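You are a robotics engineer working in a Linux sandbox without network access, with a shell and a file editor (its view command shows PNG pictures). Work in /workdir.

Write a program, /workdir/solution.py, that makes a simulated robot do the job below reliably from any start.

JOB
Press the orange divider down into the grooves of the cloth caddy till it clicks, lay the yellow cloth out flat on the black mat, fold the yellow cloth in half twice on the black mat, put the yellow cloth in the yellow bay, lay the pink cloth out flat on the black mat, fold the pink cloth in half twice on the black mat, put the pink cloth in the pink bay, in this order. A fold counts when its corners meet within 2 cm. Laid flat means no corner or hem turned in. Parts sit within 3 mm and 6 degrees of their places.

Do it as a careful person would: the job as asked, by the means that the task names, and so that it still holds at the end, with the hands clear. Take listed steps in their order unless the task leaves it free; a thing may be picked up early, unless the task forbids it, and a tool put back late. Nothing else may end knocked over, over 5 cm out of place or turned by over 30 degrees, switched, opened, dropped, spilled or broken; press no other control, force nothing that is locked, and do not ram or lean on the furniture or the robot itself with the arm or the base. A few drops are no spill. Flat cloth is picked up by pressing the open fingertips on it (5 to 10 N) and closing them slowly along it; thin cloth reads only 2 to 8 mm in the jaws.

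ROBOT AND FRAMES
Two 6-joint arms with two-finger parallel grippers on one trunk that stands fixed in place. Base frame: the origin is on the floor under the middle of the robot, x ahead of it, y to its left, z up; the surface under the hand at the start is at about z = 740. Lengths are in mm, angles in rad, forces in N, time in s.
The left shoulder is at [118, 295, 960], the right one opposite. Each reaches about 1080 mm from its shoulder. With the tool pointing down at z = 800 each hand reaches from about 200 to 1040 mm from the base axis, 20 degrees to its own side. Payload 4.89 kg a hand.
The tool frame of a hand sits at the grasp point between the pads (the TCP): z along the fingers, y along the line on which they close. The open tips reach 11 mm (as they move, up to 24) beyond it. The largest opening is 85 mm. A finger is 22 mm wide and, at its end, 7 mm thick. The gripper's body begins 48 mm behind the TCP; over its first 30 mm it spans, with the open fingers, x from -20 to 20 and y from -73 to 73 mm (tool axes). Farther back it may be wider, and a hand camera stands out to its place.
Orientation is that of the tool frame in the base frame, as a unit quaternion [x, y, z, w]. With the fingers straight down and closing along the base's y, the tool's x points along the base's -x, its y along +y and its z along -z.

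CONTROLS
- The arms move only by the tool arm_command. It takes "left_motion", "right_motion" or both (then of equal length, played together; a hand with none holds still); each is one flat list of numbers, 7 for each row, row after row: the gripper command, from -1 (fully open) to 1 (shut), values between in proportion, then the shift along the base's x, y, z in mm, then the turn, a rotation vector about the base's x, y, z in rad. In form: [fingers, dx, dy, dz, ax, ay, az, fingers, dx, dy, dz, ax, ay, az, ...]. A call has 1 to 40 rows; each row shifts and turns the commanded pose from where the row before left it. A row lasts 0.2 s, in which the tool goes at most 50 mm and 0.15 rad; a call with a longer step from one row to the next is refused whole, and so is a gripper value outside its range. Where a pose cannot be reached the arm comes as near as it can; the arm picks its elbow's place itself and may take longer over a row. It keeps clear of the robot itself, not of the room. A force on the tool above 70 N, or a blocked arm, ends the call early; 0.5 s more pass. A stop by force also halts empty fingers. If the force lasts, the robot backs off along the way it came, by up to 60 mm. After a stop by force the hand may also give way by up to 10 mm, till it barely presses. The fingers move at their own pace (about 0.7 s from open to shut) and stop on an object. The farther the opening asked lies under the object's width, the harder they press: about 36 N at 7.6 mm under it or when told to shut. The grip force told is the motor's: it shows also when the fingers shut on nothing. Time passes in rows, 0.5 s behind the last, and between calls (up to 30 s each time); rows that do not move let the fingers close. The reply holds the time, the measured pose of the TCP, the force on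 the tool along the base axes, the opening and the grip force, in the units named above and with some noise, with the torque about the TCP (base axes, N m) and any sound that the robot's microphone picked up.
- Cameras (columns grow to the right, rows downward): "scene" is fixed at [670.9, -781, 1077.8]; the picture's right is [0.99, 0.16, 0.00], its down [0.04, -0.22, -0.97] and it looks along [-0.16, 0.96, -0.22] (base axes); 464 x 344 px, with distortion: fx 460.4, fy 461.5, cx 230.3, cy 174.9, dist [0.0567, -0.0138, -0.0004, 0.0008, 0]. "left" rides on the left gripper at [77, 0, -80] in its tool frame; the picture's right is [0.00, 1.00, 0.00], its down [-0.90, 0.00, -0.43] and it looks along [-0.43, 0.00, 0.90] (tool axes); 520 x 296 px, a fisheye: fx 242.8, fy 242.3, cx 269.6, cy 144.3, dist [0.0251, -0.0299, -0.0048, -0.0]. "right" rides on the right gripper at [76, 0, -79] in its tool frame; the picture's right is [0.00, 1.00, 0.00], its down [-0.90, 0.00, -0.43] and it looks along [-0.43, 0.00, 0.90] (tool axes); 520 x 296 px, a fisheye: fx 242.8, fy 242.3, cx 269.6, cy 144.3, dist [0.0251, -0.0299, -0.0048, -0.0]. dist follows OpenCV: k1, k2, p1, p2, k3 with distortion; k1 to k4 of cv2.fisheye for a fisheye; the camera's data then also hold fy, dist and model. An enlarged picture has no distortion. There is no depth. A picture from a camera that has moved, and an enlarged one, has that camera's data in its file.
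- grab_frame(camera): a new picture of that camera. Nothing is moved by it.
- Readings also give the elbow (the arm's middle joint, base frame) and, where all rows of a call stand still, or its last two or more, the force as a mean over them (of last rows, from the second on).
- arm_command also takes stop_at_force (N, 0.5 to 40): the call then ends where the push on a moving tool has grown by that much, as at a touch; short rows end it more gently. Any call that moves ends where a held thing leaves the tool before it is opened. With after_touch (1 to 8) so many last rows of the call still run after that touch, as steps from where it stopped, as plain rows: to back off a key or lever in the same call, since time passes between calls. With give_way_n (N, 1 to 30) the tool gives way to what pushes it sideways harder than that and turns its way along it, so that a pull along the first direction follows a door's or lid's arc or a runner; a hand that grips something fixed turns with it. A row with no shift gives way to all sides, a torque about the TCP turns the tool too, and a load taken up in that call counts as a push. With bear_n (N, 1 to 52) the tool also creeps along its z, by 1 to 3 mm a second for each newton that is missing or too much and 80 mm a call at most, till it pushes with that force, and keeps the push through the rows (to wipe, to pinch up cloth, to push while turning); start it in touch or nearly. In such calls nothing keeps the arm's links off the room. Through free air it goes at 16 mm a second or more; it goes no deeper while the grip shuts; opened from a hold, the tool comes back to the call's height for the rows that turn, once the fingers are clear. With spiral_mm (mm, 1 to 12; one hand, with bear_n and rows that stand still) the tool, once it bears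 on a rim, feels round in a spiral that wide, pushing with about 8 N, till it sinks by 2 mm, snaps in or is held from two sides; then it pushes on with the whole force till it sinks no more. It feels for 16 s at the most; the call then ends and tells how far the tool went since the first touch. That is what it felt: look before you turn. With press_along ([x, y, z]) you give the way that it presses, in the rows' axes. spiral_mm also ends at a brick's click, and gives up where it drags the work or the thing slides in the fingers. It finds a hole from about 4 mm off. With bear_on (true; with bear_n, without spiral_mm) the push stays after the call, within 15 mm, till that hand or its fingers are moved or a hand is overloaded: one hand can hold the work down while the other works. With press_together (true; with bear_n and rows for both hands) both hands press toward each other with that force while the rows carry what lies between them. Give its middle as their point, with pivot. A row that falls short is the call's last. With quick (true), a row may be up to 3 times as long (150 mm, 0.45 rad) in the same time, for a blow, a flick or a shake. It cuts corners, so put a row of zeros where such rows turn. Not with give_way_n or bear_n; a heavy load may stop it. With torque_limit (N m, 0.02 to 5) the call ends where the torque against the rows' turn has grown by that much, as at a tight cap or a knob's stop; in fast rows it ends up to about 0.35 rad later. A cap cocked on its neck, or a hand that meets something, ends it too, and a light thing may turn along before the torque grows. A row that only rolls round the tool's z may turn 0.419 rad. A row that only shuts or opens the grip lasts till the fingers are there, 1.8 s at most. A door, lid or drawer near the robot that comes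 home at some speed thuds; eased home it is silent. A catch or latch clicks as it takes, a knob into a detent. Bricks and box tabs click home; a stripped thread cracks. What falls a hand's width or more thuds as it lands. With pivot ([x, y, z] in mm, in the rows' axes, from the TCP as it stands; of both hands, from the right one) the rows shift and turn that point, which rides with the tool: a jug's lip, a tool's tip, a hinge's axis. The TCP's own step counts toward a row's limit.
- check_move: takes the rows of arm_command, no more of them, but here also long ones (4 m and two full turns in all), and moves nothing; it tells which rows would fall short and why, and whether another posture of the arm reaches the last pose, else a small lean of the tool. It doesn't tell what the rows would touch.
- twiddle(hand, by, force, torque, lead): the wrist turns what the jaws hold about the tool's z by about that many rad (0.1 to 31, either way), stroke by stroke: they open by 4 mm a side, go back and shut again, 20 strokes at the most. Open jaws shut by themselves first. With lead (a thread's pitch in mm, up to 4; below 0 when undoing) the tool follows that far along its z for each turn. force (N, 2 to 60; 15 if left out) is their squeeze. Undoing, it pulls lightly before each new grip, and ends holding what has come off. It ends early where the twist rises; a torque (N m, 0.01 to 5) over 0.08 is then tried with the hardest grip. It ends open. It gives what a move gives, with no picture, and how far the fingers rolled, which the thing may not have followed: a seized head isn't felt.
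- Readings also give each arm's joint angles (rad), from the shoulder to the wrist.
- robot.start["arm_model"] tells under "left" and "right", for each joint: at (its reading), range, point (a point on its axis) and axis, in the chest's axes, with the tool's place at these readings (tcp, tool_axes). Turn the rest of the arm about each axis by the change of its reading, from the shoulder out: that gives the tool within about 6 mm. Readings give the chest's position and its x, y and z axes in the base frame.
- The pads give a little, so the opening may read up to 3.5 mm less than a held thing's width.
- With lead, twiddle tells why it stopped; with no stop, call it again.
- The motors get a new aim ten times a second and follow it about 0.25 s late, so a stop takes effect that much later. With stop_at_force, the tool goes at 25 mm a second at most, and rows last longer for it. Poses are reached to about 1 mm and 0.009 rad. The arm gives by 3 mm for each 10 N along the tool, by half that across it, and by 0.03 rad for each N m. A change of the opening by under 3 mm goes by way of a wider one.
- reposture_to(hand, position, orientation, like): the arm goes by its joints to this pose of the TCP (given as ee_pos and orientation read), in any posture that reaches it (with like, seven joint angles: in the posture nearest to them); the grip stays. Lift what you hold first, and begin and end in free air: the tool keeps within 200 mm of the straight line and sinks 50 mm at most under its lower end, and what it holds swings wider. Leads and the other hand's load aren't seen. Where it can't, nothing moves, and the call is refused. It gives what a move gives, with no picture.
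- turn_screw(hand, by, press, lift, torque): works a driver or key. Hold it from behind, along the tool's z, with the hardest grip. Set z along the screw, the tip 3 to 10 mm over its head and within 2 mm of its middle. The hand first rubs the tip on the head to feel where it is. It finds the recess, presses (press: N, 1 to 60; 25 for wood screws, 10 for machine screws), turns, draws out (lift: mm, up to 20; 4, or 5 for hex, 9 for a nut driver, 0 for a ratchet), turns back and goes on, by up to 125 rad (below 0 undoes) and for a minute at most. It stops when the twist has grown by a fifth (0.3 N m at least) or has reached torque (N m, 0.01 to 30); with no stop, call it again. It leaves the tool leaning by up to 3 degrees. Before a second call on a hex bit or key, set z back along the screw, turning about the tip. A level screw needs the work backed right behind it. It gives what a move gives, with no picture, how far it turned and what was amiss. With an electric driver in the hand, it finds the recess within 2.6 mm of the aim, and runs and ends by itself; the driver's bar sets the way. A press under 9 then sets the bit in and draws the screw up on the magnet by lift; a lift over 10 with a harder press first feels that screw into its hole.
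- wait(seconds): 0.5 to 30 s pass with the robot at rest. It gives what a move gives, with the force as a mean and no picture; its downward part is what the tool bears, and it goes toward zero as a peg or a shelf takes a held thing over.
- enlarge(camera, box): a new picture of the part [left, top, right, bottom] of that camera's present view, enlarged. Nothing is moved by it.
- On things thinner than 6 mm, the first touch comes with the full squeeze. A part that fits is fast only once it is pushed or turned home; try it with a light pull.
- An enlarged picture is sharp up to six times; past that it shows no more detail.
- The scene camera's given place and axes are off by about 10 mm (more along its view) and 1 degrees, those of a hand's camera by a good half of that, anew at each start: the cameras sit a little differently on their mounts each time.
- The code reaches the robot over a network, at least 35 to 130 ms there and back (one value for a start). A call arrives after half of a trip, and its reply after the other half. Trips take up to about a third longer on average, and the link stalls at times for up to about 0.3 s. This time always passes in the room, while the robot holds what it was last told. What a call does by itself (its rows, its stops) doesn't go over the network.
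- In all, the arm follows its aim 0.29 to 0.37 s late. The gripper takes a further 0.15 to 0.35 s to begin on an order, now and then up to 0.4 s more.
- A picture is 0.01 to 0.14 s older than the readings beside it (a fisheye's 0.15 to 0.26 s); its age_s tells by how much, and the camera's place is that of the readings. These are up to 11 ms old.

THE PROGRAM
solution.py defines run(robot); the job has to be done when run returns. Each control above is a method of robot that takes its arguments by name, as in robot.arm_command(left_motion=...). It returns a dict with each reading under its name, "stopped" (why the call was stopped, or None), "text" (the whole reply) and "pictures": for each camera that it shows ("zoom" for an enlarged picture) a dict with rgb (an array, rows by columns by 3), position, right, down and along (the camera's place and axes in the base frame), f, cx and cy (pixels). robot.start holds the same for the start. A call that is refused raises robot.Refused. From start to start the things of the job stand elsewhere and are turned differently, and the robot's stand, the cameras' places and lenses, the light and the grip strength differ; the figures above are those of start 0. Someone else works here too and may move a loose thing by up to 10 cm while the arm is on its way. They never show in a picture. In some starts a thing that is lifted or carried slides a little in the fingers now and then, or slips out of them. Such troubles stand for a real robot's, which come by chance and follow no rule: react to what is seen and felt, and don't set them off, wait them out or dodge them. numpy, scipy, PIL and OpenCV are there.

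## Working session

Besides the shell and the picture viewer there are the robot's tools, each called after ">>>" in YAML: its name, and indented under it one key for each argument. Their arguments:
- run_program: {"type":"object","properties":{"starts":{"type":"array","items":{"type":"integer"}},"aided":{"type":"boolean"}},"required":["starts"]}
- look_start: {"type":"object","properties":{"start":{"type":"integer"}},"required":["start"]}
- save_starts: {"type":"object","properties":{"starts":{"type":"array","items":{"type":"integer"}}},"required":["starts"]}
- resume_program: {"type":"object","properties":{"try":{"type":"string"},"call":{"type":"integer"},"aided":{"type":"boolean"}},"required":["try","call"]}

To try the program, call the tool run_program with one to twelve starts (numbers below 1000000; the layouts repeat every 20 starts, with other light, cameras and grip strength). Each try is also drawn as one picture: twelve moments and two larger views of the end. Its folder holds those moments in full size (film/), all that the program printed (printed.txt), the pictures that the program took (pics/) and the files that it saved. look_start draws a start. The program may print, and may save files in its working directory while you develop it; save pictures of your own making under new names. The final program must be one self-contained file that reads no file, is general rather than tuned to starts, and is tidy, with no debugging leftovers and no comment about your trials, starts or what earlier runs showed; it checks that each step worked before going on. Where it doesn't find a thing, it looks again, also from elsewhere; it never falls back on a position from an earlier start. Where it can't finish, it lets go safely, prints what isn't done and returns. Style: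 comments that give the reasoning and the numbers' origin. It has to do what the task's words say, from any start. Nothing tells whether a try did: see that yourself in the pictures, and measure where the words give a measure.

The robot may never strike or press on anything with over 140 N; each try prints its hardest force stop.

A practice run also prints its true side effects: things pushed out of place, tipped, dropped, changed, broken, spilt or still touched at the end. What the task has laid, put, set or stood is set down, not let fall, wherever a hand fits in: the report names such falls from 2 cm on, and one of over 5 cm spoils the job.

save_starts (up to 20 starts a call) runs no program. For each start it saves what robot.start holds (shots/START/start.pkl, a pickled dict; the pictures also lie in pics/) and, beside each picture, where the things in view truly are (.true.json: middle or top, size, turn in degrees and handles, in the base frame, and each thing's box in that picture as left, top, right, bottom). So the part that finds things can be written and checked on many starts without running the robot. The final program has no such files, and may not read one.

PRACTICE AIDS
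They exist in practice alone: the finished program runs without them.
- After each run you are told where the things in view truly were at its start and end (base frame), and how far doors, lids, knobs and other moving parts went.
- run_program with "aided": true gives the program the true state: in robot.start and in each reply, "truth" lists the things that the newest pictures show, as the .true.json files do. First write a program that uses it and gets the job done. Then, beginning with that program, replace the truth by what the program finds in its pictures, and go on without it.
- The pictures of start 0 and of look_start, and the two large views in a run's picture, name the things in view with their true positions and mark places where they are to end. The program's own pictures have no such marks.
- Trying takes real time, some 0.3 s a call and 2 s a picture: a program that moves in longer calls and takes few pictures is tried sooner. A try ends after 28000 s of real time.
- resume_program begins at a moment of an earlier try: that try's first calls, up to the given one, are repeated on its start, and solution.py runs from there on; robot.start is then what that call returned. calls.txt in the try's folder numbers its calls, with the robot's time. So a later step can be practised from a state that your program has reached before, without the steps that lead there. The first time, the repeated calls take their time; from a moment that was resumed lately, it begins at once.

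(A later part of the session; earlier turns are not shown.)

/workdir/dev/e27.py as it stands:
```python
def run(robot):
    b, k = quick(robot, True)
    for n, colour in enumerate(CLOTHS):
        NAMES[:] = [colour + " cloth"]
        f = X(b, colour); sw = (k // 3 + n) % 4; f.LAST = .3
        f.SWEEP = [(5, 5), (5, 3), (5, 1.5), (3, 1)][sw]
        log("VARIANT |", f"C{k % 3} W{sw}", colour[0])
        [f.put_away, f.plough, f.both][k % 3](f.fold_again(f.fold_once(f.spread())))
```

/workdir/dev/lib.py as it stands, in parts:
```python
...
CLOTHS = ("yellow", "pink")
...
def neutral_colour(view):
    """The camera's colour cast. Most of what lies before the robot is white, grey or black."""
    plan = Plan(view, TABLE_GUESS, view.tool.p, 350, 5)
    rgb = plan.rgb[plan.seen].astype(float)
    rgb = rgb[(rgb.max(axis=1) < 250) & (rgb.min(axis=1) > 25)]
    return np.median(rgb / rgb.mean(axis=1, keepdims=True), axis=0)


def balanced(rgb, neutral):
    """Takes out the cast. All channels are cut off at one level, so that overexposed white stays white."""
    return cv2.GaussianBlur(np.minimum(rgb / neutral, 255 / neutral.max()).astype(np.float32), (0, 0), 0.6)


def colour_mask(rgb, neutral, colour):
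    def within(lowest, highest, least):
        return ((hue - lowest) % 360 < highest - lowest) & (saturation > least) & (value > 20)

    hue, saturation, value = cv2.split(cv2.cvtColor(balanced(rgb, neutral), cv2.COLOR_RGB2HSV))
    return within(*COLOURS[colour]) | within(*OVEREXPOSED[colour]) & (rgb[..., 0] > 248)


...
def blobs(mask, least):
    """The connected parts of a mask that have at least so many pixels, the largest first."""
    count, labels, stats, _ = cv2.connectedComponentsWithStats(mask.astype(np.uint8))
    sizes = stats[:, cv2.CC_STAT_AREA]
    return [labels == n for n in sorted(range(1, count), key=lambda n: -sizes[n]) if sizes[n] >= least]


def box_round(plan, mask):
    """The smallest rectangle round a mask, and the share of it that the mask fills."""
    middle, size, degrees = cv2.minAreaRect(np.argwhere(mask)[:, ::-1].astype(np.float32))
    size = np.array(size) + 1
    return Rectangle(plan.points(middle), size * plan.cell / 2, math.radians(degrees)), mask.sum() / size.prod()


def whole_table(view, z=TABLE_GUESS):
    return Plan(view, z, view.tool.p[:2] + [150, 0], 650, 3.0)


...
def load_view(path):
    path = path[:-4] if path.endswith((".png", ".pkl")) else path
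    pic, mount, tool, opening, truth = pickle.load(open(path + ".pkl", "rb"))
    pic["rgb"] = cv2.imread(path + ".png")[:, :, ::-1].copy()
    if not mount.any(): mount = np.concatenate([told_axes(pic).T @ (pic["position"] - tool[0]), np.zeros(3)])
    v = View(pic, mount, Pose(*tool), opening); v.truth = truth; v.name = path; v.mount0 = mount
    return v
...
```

View /workdir/dev/m.png

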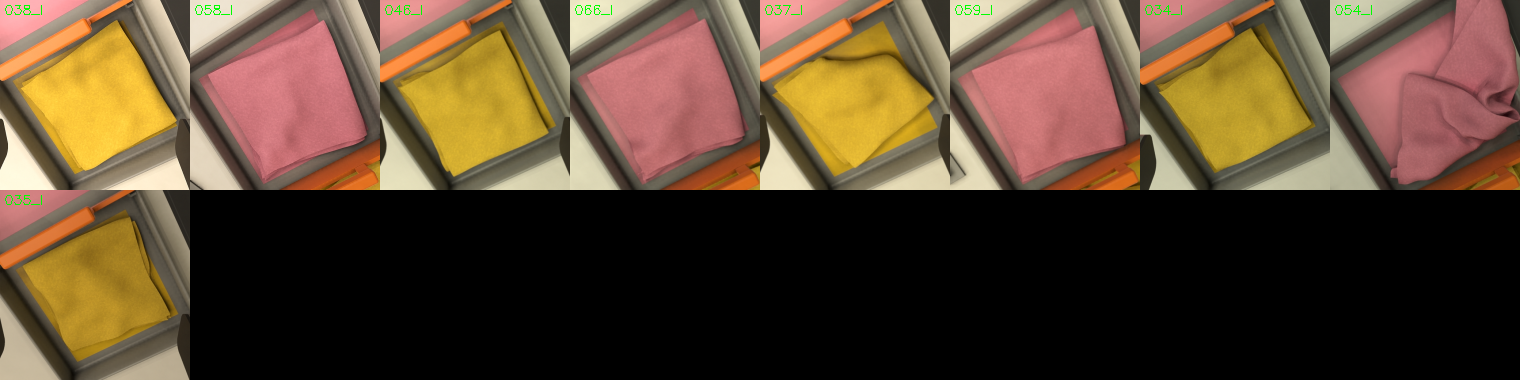

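```bash
cd /workdir/dev; awk '/PINCH 8.9/{n++} n==1' ../runs/036_start270/log.txt | grep -v "\]  $" | head -12 | cut -c1-170; grep -B8 "PINCH 8.9" ../runs/036_start270/log.txt | grep -v "\]  $" | cut -c1-170; cat > t18.py <<'EOF'
from lib import *
import glob, re
ims=[]
for s in (260,263,266,269):
    d=f'/workdir/runs/036_start{s}'; fs=sorted(glob.glob(d + '/v/*_r.pkl'))
    neutral = neutral_colour(load_view(fs[0])); v=load_view(fs[-6])
    plan=whole_table(v); value = balanced(plan.rgb, neutral).max(axis=2)
    for colour in CLOTHS:
      for blob in blobs(colour_mask(plan.rgb, neutral, colour) & plan.seen, 1000):
        box, fill = box_round(plan, blob); inner = value[ndimage.binary_erosion(blob, iterations=4)]
        print(s, colour, box.middle.round(), box.half.round(), round(fill,2), round(inner.std()/inner.mean(),3))
    ims.append(v.rgb[:,:,::-1])
cv2.imwrite('m.png',np.hstack(ims[:3]))
EOF
python3 t18.py
```

```text
PINCH 8.9
    #390 [595s real 1193] L n=13 p=[615.3, 204.4, 983.4] F=[0.8, -0.4, -0.7] w=8.6 g=26.6  
      TRUE pink cloth [[618, 211, 969], [624, 210, 961], [623, 217, 979], [619, 212, 981]] top 986 open 0.12 {'centre': [584.0, 181.0, 910.0]}
RESULT z S20
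    #392 [598s real 1204] L n=12 p=[612.8, 232.5, 984.3] F=[0.0, 0.7, -0.8] w=8.6 g=27.8  
    #393 [601s real 1212] L n=11 p=[496.1, 135.2, 983.5] F=[0.3, 1.0, -0.8] w=8.6 g=27.5  
    #395 [606s real 1225] L n=12 p=[496.8, 137.3, 932.8] F=[-0.3, -0.2, -0.6] w=3.8 g=9.6  
    #397 [612s real 1247] L n=23 p=[681.3, -51.6, 779.1] F=[-1.4, 0.4, 4.1] w=3.8 g=9.5  
      TRUE pink cloth [[521, 98, 782], [694, -69, 765], [686, -61, 782], [682, -53, 780]] top 804 open 0.23 {'centre': [656.0, 24.0, 762.0]}
RESULT d S241
    #400 [615s real 1258] L n=1 p=[681.3, -51.8, 777.0] F=[-0.05, 0.13, 1.03] w=30.3 g=0.1  
    #401 [616s real 1262] L n=3 p=[667.9, -37.2, 805.7] F=[-0.2, 0.0, 0.5] w=30.3 g=0.0  
    #382 [578s real 1150] L n=3 p=[706.6, 291.8, 753.9] F=[-0.3, 0.5, 0.5] w=85.2 g=0.0  
    #384 [582s real 1153] L n=7 p=[707.2, 291.6, 750.4] F=[-1.44, -0.85, 8.03] w=85.6 g=0.1  
    #386 [588s real 1169] L n=6 p=[707.5, 291.7, 763.9] F=[-1.33, 0.65, 12.37] w=8.9 g=27.2  
    #388 [590s real 1176] L n=1 p=[707.5, 291.7, 763.9] F=[-0.04, 1.32, 9.51] w=8.9 g=26.9  
PINCH 8.9
260 pink [632.  -1.] [84. 81.] 0.97 0.036
263 yellow [827.  -3.] [81. 66.] 0.8 0.017
263 pink [630.  -1.] [82. 82.] 0.97 0.038
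266 yellow [807.  -0.] [82. 45.] 0.73 0.019
266 pink [630.   1.] [82. 82.] 0.99 0.036
269 yellow [823.  -5.] [81. 56.] 0.76 0.023
269 pink [632.  -1.] [83. 84.] 0.96 0.037
```

View /workdir/dev/m.png

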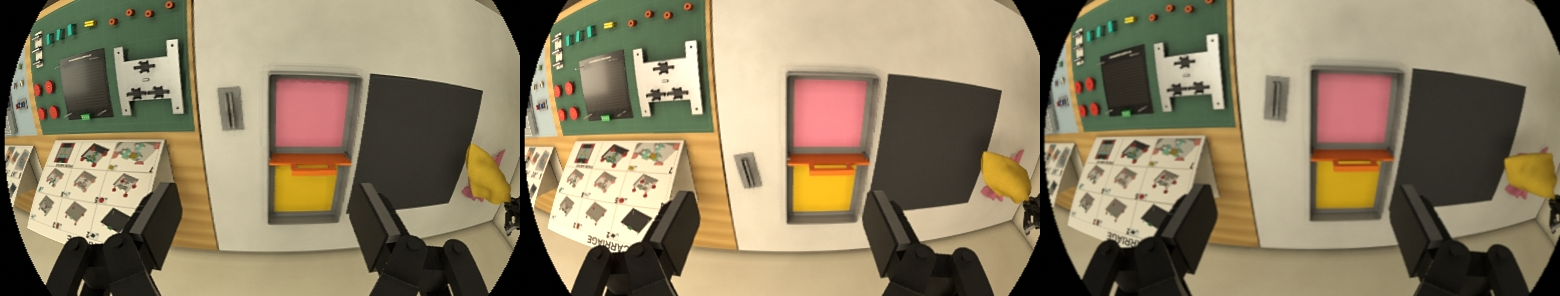

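```bash
cd /workdir/dev; wc -l src/*.py n.py e27.py dbg.py; cat mk.sh tail.py; cat src/a_motion.py src/b_camera.py
```

```text
  229 src/a_motion.py
  147 src/b_camera.py
  188 src/c_survey.py
   99 src/d_bench.py
  202 src/e_divider.py
   80 src/f_outline.py
  103 src/g_spread.py
   63 src/h_pinch.py
   74 src/i_fold.py
   50 src/j_bay.py
   50 n.py
    8 e27.py
  104 dbg.py
 1397 total
#!/bin/bash
# usage: mk.sh experiment.py  -> builds a development solution.py and lib.py
cd /workdir/dev
cat src/*.py dbg.py > lib.py
cat lib.py "$@" tail.py > ../solution.py
python3 -m py_compile ../solution.py && date

_run = run
def run(robot):
    try: _run(robot)
    except Exception as e:
        import traceback
        log("CRASH", repr(e)[:200]); log(traceback.format_exc())
import itertools
import math
from collections import namedtuple

import cv2
import numpy as np
from scipy import ndimage
from scipy.optimize import least_squares
from scipy.spatial.transform import Rotation

# ----------------------------------------------------------------------------------------------
# Geometry
# ----------------------------------------------------------------------------------------------

HANDS = ("left", "right")
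UP = np.array([0.0, 0.0, 1.0])
WIDE_OPEN = 85.0
Pose = namedtuple("Pose", "p R")      # the TCP, and the tool's axes as the columns of a matrix


class Trouble(Exception):
    """A step went wrong; the caller looks again and repeats it, or gives up."""


def unit(v):
    return np.asarray(v, float) / (np.linalg.norm(v) + 1e-12)


def toward(angle):
    return np.array([math.cos(angle), math.sin(angle)])


def heading(v):
    return math.atan2(v[1], v[0])


def across(v):
    """The level vector v turned a quarter turn to the left."""
    return np.array([-v[1], v[0]], float)


def wrap(angle, period=2 * math.pi):
    return (angle + period / 2) % period - period / 2


def at_height(xy, z):
    xy = np.asarray(xy, float)[..., :2]
    return np.concatenate([xy, np.full(xy.shape[:-1] + (1,), float(z))], axis=-1)


def turn(vector):
    return Rotation.from_rotvec(vector).as_matrix()


def leaning(lean):
    """The turn that swings downward fingers toward the level vector lean, by its length in rad."""
    return turn([lean[1], -lean[0], 0.0])


def tool_axes(yaw, lean=(0.0, 0.0)):
    """Fingers down with the camera looking toward yaw and the jaws closing across it, then leant."""
    return leaning(lean) @ turn(yaw * UP) @ np.diag([-1.0, 1.0, -1.0])


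def raised(pose, by):
    return Pose(pose.p + by * UP, pose.R)


def tip_reach(opening):
    """How far the fingertips stand beyond the TCP.

    They swing on 57 mm links, from 11 mm when wide open to 24 mm when nearly shut."""
    sine = opening / 114.0 - 0.087
    return 11.0 + 53.7 * (math.sqrt(1 - sine * sine) - 0.7525)


def tip_pose(point, R, opening=0.0):
    """The pose that puts the middle of the fingertips over a point, their lowest edge at its height."""
    # A tip is 22 mm wide and 7 mm thick, so one of its edges hangs lower when the tool leans.
    droop = 11.0 * abs(R[2, 0]) + (opening / 2 + 7.0) * abs(R[2, 1])
    return Pose(np.asarray(point, float) + droop * UP - tip_reach(opening) * R[:, 2], R)


# ----------------------------------------------------------------------------------------------
# Arms
# ----------------------------------------------------------------------------------------------

class Arms:
    """Moves one or both hands through poses, and keeps the latest readings."""

    ROW_TIME, ROW_TURN, MOST_ROWS = 0.2, 0.14, 40       # just inside arm_command's limits

    def __init__(self, robot):
        self.robot = robot
        self.reading = robot.start
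        self.model = robot.start["arm_model"]
        self.chest = np.array(robot.start["chest position"], float)
        self.aim = {hand: self.pose(hand) for hand in HANDS}
        self.opening = {hand: WIDE_OPEN for hand in HANDS}
        self.felt = {hand: np.zeros(3) for hand in HANDS}       # the force during the last move
        self.heard = []
        self.at_rest = True

    def pose(self, hand):
        return Pose(np.array(self.reading[hand + "_ee_pos"], float),
                    Rotation.from_quat(self.reading[hand + "_orientation"]).as_matrix())

    def tip(self, hand):
        p, R = self.pose(hand)
        return p + tip_reach(self.width(hand)) * R[:, 2]

    def width(self, hand):
        return float(self.reading[hand + "_width"])

    def force(self, hand):
        return np.array(self.reading.get(hand + "_mean force", self.reading[hand + "_ft_force"]), float)

    def shoulder(self, hand):
        return self.chest + np.array(self.model[hand]["point"][0], float)

    def bearing(self, hand, point):
        """The heading from the arm's first axis to a point; the wrist rolls 2.7 rad either way of it."""
        return heading(np.asarray(point)[:2] - self.shoulder(hand)[:2])

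    def slack(self, hand, pose):
        """How far the arm is from being stretched straight at a pose, in mm.

        Lengths from arm_model: upper arm 425, forearm 392, sideways offset 134, wrist link 100,
        and 242 from the wrist to the TCP."""
        fingers = pose.R[:, 2]
        wrist = pose.p - 242.0 * fingers - self.shoulder(hand)
        offset = math.asin(min(1.0, 134.0 / np.linalg.norm(wrist[:2])))
        ahead = toward(heading(wrist) + (offset if hand == "left" else -offset))
        link = unit(np.cross(fingers, at_height(across(ahead), 0)))
        return 817.0 - np.linalg.norm(wrist - 100.0 * link)

    def play(self, rows, **options):
        """Sends rows, given as {hand: [(opening, shift, turn), ...]}; returns why it stopped, or None."""
        count = len(next(iter(rows.values())))
        for first in range(0, count, self.MOST_ROWS):
            motions = {}
            for hand, its_rows in rows.items():
                flat = []
                for opening, shift, spin in its_rows[first:first + self.MOST_ROWS]:
                    flat += [1 - 2 * opening / WIDE_OPEN, *shift, *spin]
                    self.aim[hand] = Pose(self.aim[hand].p + shift, turn(spin) @ self.aim[hand].R)
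                    self.opening[hand] = opening
                motions[hand + "_motion"] = [float(value) for value in flat]
            self.at_rest = False
            try:
                self._keep(self.robot.arm_command(**motions, **options))
                stopped = self.reading["stopped"]
                self.felt = {hand: self.force(hand) for hand in HANDS}
            finally:
                self._recover_aims(rows, 0.0 if options else 2.0)
            if stopped:
                return stopped
        return None

    def settle(self):
        """Waits out the arm's lag and a picture's age, so that the next picture matches the readings."""
        if not self.at_rest:
            self._keep(self.robot.wait(seconds=0.6))
            self.at_rest = True

    def _keep(self, reading):
        self.reading = reading
        if reading.get("heard"):
            self.heard.append(str(reading["heard"]))

    def _recover_aims(self, hands, tolerance):
        # Rows are steps from the commanded pose. Where the robot has changed that by itself, it is
        # found again from the pose at rest and the arm's give: 0.3 mm/N along the tool, half across.
        def astray(hand):
            return np.linalg.norm(self.pose(hand).p - self.aim[hand].p) > tolerance or twisted(hand)

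        def twisted(hand):
            return Rotation.from_matrix(self.pose(hand).R @ self.aim[hand].R.T).magnitude() > 0.02

        if any(astray(hand) for hand in hands):
            self.settle()
        for hand in filter(astray, hands):
            (p, R), force = self.pose(hand), self.force(hand)
            if np.linalg.norm(force) > 3.0:                 # below that it is sensor noise
                p = p - R @ (np.array([0.15, 0.15, 0.3]) * (R.T @ force))
            self.aim[hand] = Pose(p, R if twisted(hand) else self.aim[hand].R)

    def rows_through(self, paths, speed, opening=None):
        """Rows that take the hands through their lists of poses in step with each other."""
        rows = {hand: [] for hand in paths}
        here = {hand: self.aim[hand] for hand in paths}
        for goals in zip(*paths.values()):
            legs = {hand: (goal.p - here[hand].p, Rotation.from_matrix(goal.R @ here[hand].R.T).as_rotvec())
                    for hand, goal in zip(paths, goals)}
            count = max(max(1, math.ceil(np.linalg.norm(shift) / (speed * self.ROW_TIME)),
                            math.ceil(np.linalg.norm(spin) / self.ROW_TURN)) for shift, spin in legs.values())
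            for hand, (shift, spin) in legs.items():
                jaws = self.opening[hand] if opening is None else opening
                rows[hand] += [(jaws, shift / count, spin / count)] * count
            here = dict(zip(paths, goals))
        return rows

    def follow(self, paths, speed=220.0, opening=None):
        """Moves through {hand: [pose, ...]} at speed mm/s and makes sure that the hands got there."""
        for _ in range(2):
            stopped = self.play(self.rows_through(paths, speed, opening))
            if stopped:
                raise Trouble(stopped)
            paths = {hand: path[-1:] for hand, path in paths.items()}
            short = [hand for hand, path in paths.items() if np.linalg.norm(self.pose(hand).p - path[0].p) > 8.0]
            if not short:
                return
            if np.linalg.norm(self.felt[short[0]]) > 8.0:
                break
        raise Trouble(f"the {short[0]} hand fell short of its goal")

    def go(self, goals, speed=220.0, opening=None):
        self.follow({hand: [goal] for hand, goal in goals.items()}, speed, opening)

    def go_exactly(self, goals, speed=220.0, opening=None):
        """Also takes out the millimetre or two by which the arm misses a pose."""
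        self.go(goals, speed, opening)
        self._recover_aims(goals, 0.0)
        self.go(goals)

    def stand(self, hands, openings, **options):
        """Rows that move the fingers alone, through a list of openings."""
        zero = np.zeros(3)
        return self.play({hand: [(opening, zero, zero) for opening in openings] for hand in hands}, **options)


# ----------------------------------------------------------------------------------------------
# Cameras
# ----------------------------------------------------------------------------------------------

def told_axes(picture):
    return np.column_stack([picture[name] for name in ("right", "down", "along")])


class View:
    """A picture from a hand camera, with the geometry to go between its pixels and the base frame."""

    def __init__(self, picture, mount, tool, opening):
        self.picture, self.tool, self.opening = picture, tool, opening
        self.rgb = picture["rgb"]
        self.focal = np.array([picture["f"], picture.get("fy", picture["f"])], float)
        self.centre = np.array([picture["cx"], picture["cy"]], float)
        self.remount(mount)

    def remount(self, mount):
        """mount holds the way from the TCP to the camera (mm) and its twist (rad), in its told axes."""
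        self.mount, told = mount, told_axes(self.picture)
        self.place = self.tool.p + told @ mount[:3]
        self.axes = told @ turn(mount[3:])

    def pixels(self, points):
        local = (np.asarray(points, float) - self.place) @ self.axes
        side, depth = local[..., :2], local[..., 2:]
        if self.picture.get("model") != "fisheye":
            return self.centre + self.focal * side / np.maximum(depth, 1e-3)
        radius = np.linalg.norm(side, axis=-1, keepdims=True) + 1e-9
        angle = np.minimum(np.arctan2(radius, depth), 1.3)      # the lens law turns back beyond its rim
        law = 1 + sum(k * angle ** (2 * n + 2) for n, k in enumerate(self.picture["dist"]))
        return self.centre + self.focal * side * angle * law / radius

    def rays(self, pixels):
        """Lines of sight of an enlarged picture, which has no distortion."""
        return at_height((np.asarray(pixels, float) - self.centre) / self.focal, 1.0) @ self.axes.T

    def on_plane(self, pixels, z):
        rays = self.rays(pixels)
        return (self.place + rays * (z - self.place[2]) / rays[..., 2:])[..., :2]

    def unblocked(self):
        """The pixels that show the room rather than this hand's own gripper or the lens's rim."""
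        free = np.ones(self.rgb.shape[:2], np.uint8)
        half, tip = self.opening / 2, tip_reach(self.opening)
        # Boxes in the tool frame, a few mm larger than the fingers, their links and the body.
        boxes = [((-42, 42), (-45, 45), (-75, -42))]
        for side in (-1, 1):
            boxes.append(((-16, 16), (side * (half - 5), side * (half + 20)), (-30, tip + 5)))
            boxes.append(((-25, 25), (side * (half - 15), side * 80), (-75, tip - 32)))
        for box in boxes:
            corners = np.array(list(itertools.product(*(np.linspace(*span, 3) for span in box))))
            outline = np.clip(self.pixels(self.tool.p + corners @ self.tool.R.T), -9999, 9999)
            cv2.fillConvexPoly(free, cv2.convexHull(outline.astype(np.int32)), 0)
        if self.picture.get("model") == "fisheye":
            rows, columns = np.indices(free.shape)
            free[np.hypot(columns - self.centre[0], rows - self.centre[1]) > self.focal[0]] = 0
        return free > 0


class Plan:
    """A view redrawn as a map of a level plane: columns run along x and rows along y."""

    def __init__(self, view, z, middle, half, cell=1.0):
        self.view, self.z, self.cell = view, z, cell
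        self.origin = np.asarray(middle, float)[:2] - half
        count = int(2 * half / cell) + 1
        cells = np.stack(np.meshgrid(np.arange(count), np.arange(count)), axis=-1)
        source = view.pixels(at_height(self.points(cells), z)).astype(np.float32)
        self.rgb = cv2.remap(view.rgb, source, None, cv2.INTER_LINEAR)
        self.seen = cv2.remap(view.unblocked().astype(np.uint8) * 255, source, None, cv2.INTER_LINEAR) == 255

    def points(self, cells):
        return self.origin + self.cell * np.asarray(cells, float)

    def cells(self, points):
        return (np.asarray(points, float)[..., :2] - self.origin) / self.cell

    def sample(self, image, points):
        return sample(image, self.cells(points))


def sample(image, pixels):
    """An image's values between its pixels; zero outside it."""
    pixels = np.asarray(pixels, float)
    flat = pixels.reshape(-1, 2)
    values = ndimage.map_coordinates(np.asarray(image, np.float32), [flat[:, 1], flat[:, 0]], order=1)
    return values.reshape(pixels.shape[:-1])


class Eyes:
    """Takes pictures with the hand cameras."""

    # The open fingers hide the picture's lower part; the middle of the rest lies 13 degrees
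    # from the fingers' direction, so an upright hand looks down at that slant.
    SLANT = math.radians(13)

    def __init__(self, robot, arms):
        self.robot, self.arms = robot, arms
        self.mount, self.first = {}, {}
        for hand in HANDS:
            picture = robot.grab_frame(camera=hand)["pictures"][hand]
            way = told_axes(picture).T @ (picture["position"] - arms.pose(hand).p)
            self.mount[hand] = np.concatenate([way, np.zeros(3)])
            self.first[hand] = self._view(hand, picture)

    def _view(self, hand, picture):
        return View(picture, self.mount[hand], self.arms.pose(hand), self.arms.width(hand))

    def wide(self, hand):
        self.arms.settle()
        return self._view(hand, self.robot.grab_frame(camera=hand)["pictures"][hand])

    def expected(self, hand, tool):
        """The geometry of the whole fisheye view as it would be from a tool pose."""
        first = self.first[hand]
        swing = tool.R @ first.tool.R.T
        picture = dict(first.picture, **{name: swing @ first.picture[name] for name in ("right", "down", "along")})
        return View(picture, self.mount[hand], tool, self.arms.width(hand))

    def close_up(self, hand, points):
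        """An enlarged picture that takes in the given points."""
        self.arms.settle()
        whole = self.expected(hand, self.arms.pose(hand))
        pixels = whole.pixels(points)
        size = np.array(whole.rgb.shape[1::-1])
        # The enlarged picture is square and takes its scale from the box's width.
        side = np.minimum(max(np.ptp(pixels, axis=0).max(), 80), size)
        low = np.clip((pixels.min(axis=0) + pixels.max(axis=0) - side) / 2, 0, size - side)
        reply = self.robot.enlarge(camera=hand, box=[int(value) for value in (*low, *(low + side))])
        return self._view(hand, reply["pictures"]["zoom"])

    def pose_to_see(self, hand, point, yaw, distance, slant=SLANT):
        """The tool pose whose camera sees a point from that far, looking toward yaw and down at a slant."""
        R = tool_axes(yaw, (slant - self.SLANT) * toward(yaw))
        sight = at_height(math.sin(slant) * toward(yaw), -math.cos(slant))
        first = self.first[hand]
        return Pose(point - distance * sight - R @ first.tool.R.T @ (first.place - first.tool.p), R)


def square(middle, half, yaw=0.0):
    """The corners of a level square or rectangle, anticlockwise."""
    corners = np.array([[-1, -1], [1, -1], [1, 1], [-1, 1]]) * half
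    return np.asarray(middle, float)[:2] + corners @ np.array([toward(yaw), across(toward(yaw))])
```

```bash
cd /workdir/dev; cat src/c_survey.py src/d_bench.py
```

```text
# ----------------------------------------------------------------------------------------------
# Colours, the mat and the caddy
# ----------------------------------------------------------------------------------------------

TABLE_GUESS = 740.0     # from the task's words; the calibration measures it
CLOTHS = ("yellow", "pink")
# Lowest and highest hue (degrees) and least saturation, once the table is made neutral grey.
# Bare wood has nearly the hue of the yellow, but a saturation of only 0.5.
COLOURS = {"yellow": (34, 58, 0.55), "pink": (-38, 2, 0.22), "orange": (13, 29, 0.5)}
# Where bright light clips the red channel, a hue drifts away from red and the colour pales.
OVEREXPOSED = {"yellow": (40, 64, 0.52), "pink": (-64, -8, 0.1), "orange": (13, 52, 0.28)}
Rectangle = namedtuple("Rectangle", "middle half yaw")


def neutral_colour(view):
    """The camera's colour cast. Most of what lies before the robot is white, grey or black."""
    plan = Plan(view, TABLE_GUESS, view.tool.p, 350, 5)
    rgb = plan.rgb[plan.seen].astype(float)
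    rgb = rgb[(rgb.max(axis=1) < 250) & (rgb.min(axis=1) > 25)]
    return np.median(rgb / rgb.mean(axis=1, keepdims=True), axis=0)


def balanced(rgb, neutral):
    """Takes out the cast. All channels are cut off at one level, so that overexposed white stays white."""
    return cv2.GaussianBlur(np.minimum(rgb / neutral, 255 / neutral.max()).astype(np.float32), (0, 0), 0.6)


def colour_mask(rgb, neutral, colour):
    def within(lowest, highest, least):
        return ((hue - lowest) % 360 < highest - lowest) & (saturation > least) & (value > 20)

    hue, saturation, value = cv2.split(cv2.cvtColor(balanced(rgb, neutral), cv2.COLOR_RGB2HSV))
    return within(*COLOURS[colour]) | within(*OVEREXPOSED[colour]) & (rgb[..., 0] > 248)


def colourfulness(rgb, neutral):
    return np.ptp(balanced(rgb, neutral), axis=2)


def blobs(mask, least):
    """The connected parts of a mask that have at least so many pixels, the largest first."""
    count, labels, stats, _ = cv2.connectedComponentsWithStats(mask.astype(np.uint8))
    sizes = stats[:, cv2.CC_STAT_AREA]
    return [labels == n for n in sorted(range(1, count), key=lambda n: -sizes[n]) if sizes[n] >= least]


def box_round(plan, mask):
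    """The smallest rectangle round a mask, and the share of it that the mask fills."""
    middle, size, degrees = cv2.minAreaRect(np.argwhere(mask)[:, ::-1].astype(np.float32))
    size = np.array(size) + 1
    return Rectangle(plan.points(middle), size * plan.cell / 2, math.radians(degrees)), mask.sum() / size.prod()


def whole_table(view, z=TABLE_GUESS):
    return Plan(view, z, view.tool.p[:2] + [150, 0], 650, 3.0)


def spot_mat(view, neutral):
    """The black mat, roughly: a dark grey rectangle with room for a spread cloth."""
    plan = whole_table(view)
    _, saturation, value = cv2.split(cv2.cvtColor(balanced(plan.rgb, neutral), cv2.COLOR_RGB2HSV))
    dark = plan.seen & (saturation < 0.2) & (value < 0.5 * np.percentile(value[plan.seen], 75))
    # Opening cuts off the narrow shadows that may join it.
    for blob in blobs(cv2.morphologyEx(dark.astype(np.uint8), cv2.MORPH_OPEN, np.ones((15, 15))), 9000):
        box, fill = box_round(plan, blob)
        if fill > 0.85 and 160 < box.half.min() and box.half.max() < 260:
            return box
    return None


def spot_floors(view, neutral, colour):
    """What may be a bay's floor: an evenly coloured square, unlike a wrinkled cloth."""
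    plan = whole_table(view)
    value = balanced(plan.rgb, neutral).max(axis=2)
    for blob in blobs(colour_mask(plan.rgb, neutral, colour) & plan.seen, 1500):
        box, fill = box_round(plan, blob)
        inner = value[ndimage.binary_erosion(blob, iterations=4)]
        if fill > 0.88 and 55 < box.half.min() and box.half.max() < 100 and inner.std() < 0.08 * inner.mean():
            yield box


def spot_bays(view, neutral):
    """The empty caddy, roughly: a yellow and a pink floor side by side."""
    for yellow, pink in itertools.product(*(spot_floors(view, neutral, colour) for colour in CLOTHS)):
        if abs(np.linalg.norm(yellow.middle - pink.middle) - 2 * Caddy.PATCH_OFFSET) < 30:
            return Caddy((yellow.middle + pink.middle) / 2, heading(yellow.middle - pink.middle))
    return None


class Caddy:
    """Where the caddy stands. Its axis points from the pink bay to the yellow one; the grooves lie across its middle."""

    HALF = np.array([198.0, 99.0])      # outside, along and across the axis
    FLOOR, RIM = 4.0, 40.0              # heights over the table
    BAY_OFFSET, BAY_HALF = 98.0, 94.0   # from the caddy's middle to a bay's middle; half a bay's inside
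    PATCH_OFFSET, PATCH_HALF = 100.0, 80.0      # the same for the coloured patch on a bay's floor

    def __init__(self, middle, yaw):
        self.middle, self.yaw = np.asarray(middle, float), yaw

    def outward(self, colour):
        return toward(self.yaw) * (1 if colour == "yellow" else -1)

    def bay(self, colour):
        return self.middle + self.BAY_OFFSET * self.outward(colour)

    def moved_to(self, colour, floor):
        """The caddy shifted, and turned as little as may be, so that a bay's floor lies on a square."""
        turned = Caddy(self.middle, self.yaw + wrap(floor.yaw - self.yaw, math.pi / 2))
        return Caddy(floor.middle - self.PATCH_OFFSET * turned.outward(colour), turned.yaw)


def edge_pixels(view, image, box, z, search):
    """For each side of a level rectangle, the pixels near it where the image rises most going inward."""
    corners, free = square(*box), view.unblocked()
    offsets = np.arange(-search, search + 0.01, 0.2)
    sides = []
    for start, end in zip(corners, np.roll(corners, -1, axis=0)):
        inward = across(unit(end - start))
        stations = start + np.linspace(0.06, 0.94, 45)[:, None] * (end - start)
        scans = view.pixels(at_height(stations[:, None] + offsets[:, None] * inward, z))
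        rise = ndimage.gaussian_filter1d(sample(image, scans), 4, axis=1, order=1, mode="nearest")
        good = (sample(free, scans).min(axis=1) > 0.99) & (rise.max(axis=1) > 0.8)
        sides.append(scans[np.arange(len(scans)), rise.argmax(axis=1)][good])
    return sides


def edge_errors(view, sides, box, z):
    """How far those pixels, laid on the plane, miss the rectangle's sides, in mm."""
    corners = square(*box)
    return np.concatenate([(view.on_plane(pixels, z) - start) @ across(unit(end - start))
                           for pixels, start, end in zip(sides, corners, np.roll(corners, -1, axis=0))])


def fit_edges(views, images, layout, guess, z, calibrate):
    """Fits the level rectangles that layout(values) gives to their edges in views of one camera.

    With calibrate the camera's mount is fitted too: only the true one makes the edges fall in the
    same place from every side and distance. Returns the values and the mount."""
    def misses(values):
        for view in views:
            view.remount(values[count:] if calibrate else told)
        return np.concatenate([edge_errors(view, sides, box, z) for view, found in zip(views, edges)
                               for sides, box in zip(found, layout(values))])

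    def errors(values):
        # The task puts the mount within about 6 mm and 0.01 rad of the told one.
        return np.concatenate([misses(values), 0.3 * (views[0].mount - told) / np.repeat([6.0, 0.01], 3)])

    count, told = len(guess), views[0].mount
    values = np.concatenate([guess, told if calibrate else []])
    # First as wide as an uncalibrated camera may be off, then narrowly and deaf to stray edges.
    for search, loss in ((19.0, "soft_l1"), (6.0, "cauchy"), (3.0, "cauchy")):
        edges = [[edge_pixels(view, image, box, z, search) for box in layout(values)]
                 for view, image in zip(views, images)]
        if len(misses(values)) < 60 * len(views):
            raise Trouble("too little of the outline is in sight")
        values = least_squares(errors, values, loss=loss, f_scale=search / 5, x_scale="jac", max_nfev=60).x
        typical = np.percentile(np.abs(misses(values)), 80)
    log("fit_edges", values[:count], views[0].mount[:3] - told[:3], 1000 * views[0].mount[3:], typical)
    if typical > 1.2:
        raise Trouble("the outline does not fit")
    return values[:count], views[0].mount


def fit_mat(views, mat, table):
    """The mat's exact place and the camera's mount, from views of the bare mat from several sides."""
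    def layout(values):
        return [Rectangle(values[:2], values[2:4], values[4])]

    images = [-view.rgb.mean(axis=2) for view in views]
    values, mount = fit_edges(views, images, layout, [*mat.middle, *mat.half, mat.yaw], table, True)
    return layout(values)[0], mount


def fit_caddy(views, neutral, caddy, table, empty=CLOTHS):
    """The caddy's exact place from its empty bays' floors; from three views or more also the camera's mount."""
    def layout(values):
        placed, scale = Caddy(values[:2], values[2]), values[3]
        return [Rectangle(placed.middle + scale * Caddy.PATCH_OFFSET * placed.outward(colour),
                          scale * Caddy.PATCH_HALF, placed.yaw) for colour in empty]

    images = [colourfulness(view.rgb, neutral) for view in views]
    values, mount = fit_edges(views, images, layout, [*caddy.middle, caddy.yaw, 1.0], table + Caddy.FLOOR,
                              len(views) >= 3)
    return Caddy(values[:2], values[2]), mount


class Bench:
    """The workplace as the robot has found it: table height, mat and caddy."""

    def __init__(self, robot):
        self.arms = Arms(robot)
        self.eyes = Eyes(robot, self.arms)
        self.neutral = {hand: neutral_colour(self.eyes.first[hand]) for hand in HANDS}
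        self.table = TABLE_GUESS
        self.mat = self.caddy = None

    def over(self, xy, height):
        return at_height(xy, self.table + height)

    def reach(self, hand, xy, height, yaw, lean=(0.0, 0.0), opening=0.0):
        """The pose with the fingertips there; at the rim of the arm's reach they lean outward as needed."""
        outward = toward(self.arms.bearing(hand, xy))
        for more in np.arange(0.0, 0.8, 0.04):
            pose = tip_pose(self.over(xy, height), tool_axes(yaw, lean + more * outward), opening)
            if self.arms.slack(hand, pose) > 10.0:
                break
        return pose

    def park(self, hand):
        """Takes a hand out of the other's way: first sideways at a safe height, as the arms may overlap."""
        side = 1 if hand == "left" else -1
        rest = Pose(self.over(self.arms.shoulder(hand)[:2] + [370, 220], 260), tool_axes(-0.6 * side))
        p, R = self.arms.aim[hand]
        if np.linalg.norm(p - rest.p) > 5:
            high = at_height(p, max(p[2], self.table + 135))        # the fingertips clear the divider
            aside = at_height((p + rest.p) / 2, high[2])
            self.arms.follow({hand: [Pose(high, R), Pose(aside, R), rest]})

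    def face(self, hand, point, yaw, distance, slant=Eyes.SLANT):
        """Turns a hand's camera on a point, from nearer the shoulder if that is all the arm can do."""
        pose = self.eyes.pose_to_see(hand, point, yaw, distance, slant)
        while self.arms.slack(hand, pose) < 15.0:
            pose = Pose(pose.p + 10.0 * unit(self.arms.shoulder(hand) - pose.p), pose.R)
        self.arms.go({hand: pose}, opening=WIDE_OPEN)

    def look(self, hand, xy, half, yaw, distance, slant=Eyes.SLANT):
        """An enlarged picture of a square of the table."""
        self.face(hand, self.over(xy, 0), yaw, distance, slant)
        return self.eyes.close_up(hand, self.over(square(xy, half, yaw), 0))

    def search(self, hand, spot, name, first=250):
        """Looks over the table on the hand's side, from one place after another, till spot finds the thing."""
        side = 1 if hand == "left" else -1
        for y, yaw in ((first, 0.0), (150, 0.0), (450, 0.0), (250, -0.7), (250, 0.7), (0, -0.4)):
            self.arms.go({hand: Pose(self.over([540, side * y], 440), tool_axes(side * yaw))}, opening=WIDE_OPEN)
            found = spot(self.eyes.wide(hand), self.neutral[hand])
            if found is not None:
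                return found
        raise Trouble(f"the {name} is nowhere to be seen")

    def survey_mat(self):
        """Finds the mat, feels the table's height on it and calibrates the left camera on its outline."""
        self.park("right")
        mat = self.search("left", spot_mat, "black mat")
        self.arms.go({"left": self.reach("left", mat.middle, 20, 0.0)}, opening=0.0)
        self.arms.play(self.arms.rows_through({"left": [raised(self.arms.aim["left"], -45)]}, 15), stop_at_force=3)
        self.arms.stand(["left"], [0.0] * 5, bear_n=4)
        self.table = self.arms.tip("left")[2] + 0.5         # the pads give that much
        log("table", self.table)
        self.arms.go({"left": raised(self.arms.aim["left"], 100)})
        # The whole mat from three sides fixes the camera's twist, a corner from close by its place.
        views = [self.look("left", mat.middle, mat.half.max() + 40, yaw, 520) for yaw in (1.5, 0.0, -1.5)]
        whole = [box for box in (spot_mat(view, self.neutral["left"]) for view in views) if box is not None] or [mat]
        mat = max(whole, key=lambda box: box.half.prod())._replace(middle=np.mean([box.middle for box in whole], axis=0))
        corner = min(square(mat.middle, 0.8 * mat.half, mat.yaw),
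                     key=lambda xy: np.linalg.norm(xy - self.arms.shoulder("left")[:2]))
        views += [self.look("left", corner, 110, yaw, 260, 0.5) for yaw in (-1.5, 0.0)]
        self.mat, self.eyes.mount["left"] = fit_mat(views, mat, self.table)

    def survey_caddy(self):
        """Finds the empty caddy and calibrates the right camera on its floor patches."""
        self.park("left")
        caddy = self.search("right", spot_bays, "cloth caddy", 50)
        views = [self.look("right", caddy.middle, 210, yaw, distance, slant)
                 for yaw, distance, slant in ((-1.2, 330, 0.1), (0.2, 470, 0.3), (1.6, 330, 0.4))]
        self.caddy, self.eyes.mount["right"] = fit_caddy(views, self.neutral["right"], caddy, self.table)

    def find_caddy_again(self, hand):
        caddy = self.search(hand, spot_bays, "cloth caddy", 50)
        view = self.look(hand, caddy.middle, 210, self.arms.bearing(hand, caddy.middle), 400, 0.1)
        self.caddy, _ = fit_caddy([view], self.neutral[hand], caddy, self.table)

    def find_bay_again(self, colour):
        """Measures an empty bay once more with the right camera: the caddy is loose and may have been moved."""
        def spot(view, neutral):
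            found = (self.caddy.moved_to(colour, floor) for floor in spot_floors(view, neutral, colour))
            return min(found, key=lambda caddy: np.linalg.norm(caddy.middle - self.caddy.middle), default=None)

        caddy = self.search("right", spot, f"{colour} bay", 100)
        bay = caddy.bay(colour)
        view = self.look("right", bay, 120, self.arms.bearing("right", bay), 380, 0.25)
        self.caddy, _ = fit_caddy([view], self.neutral["right"], caddy, self.table, [colour])
        self.park("right")
```

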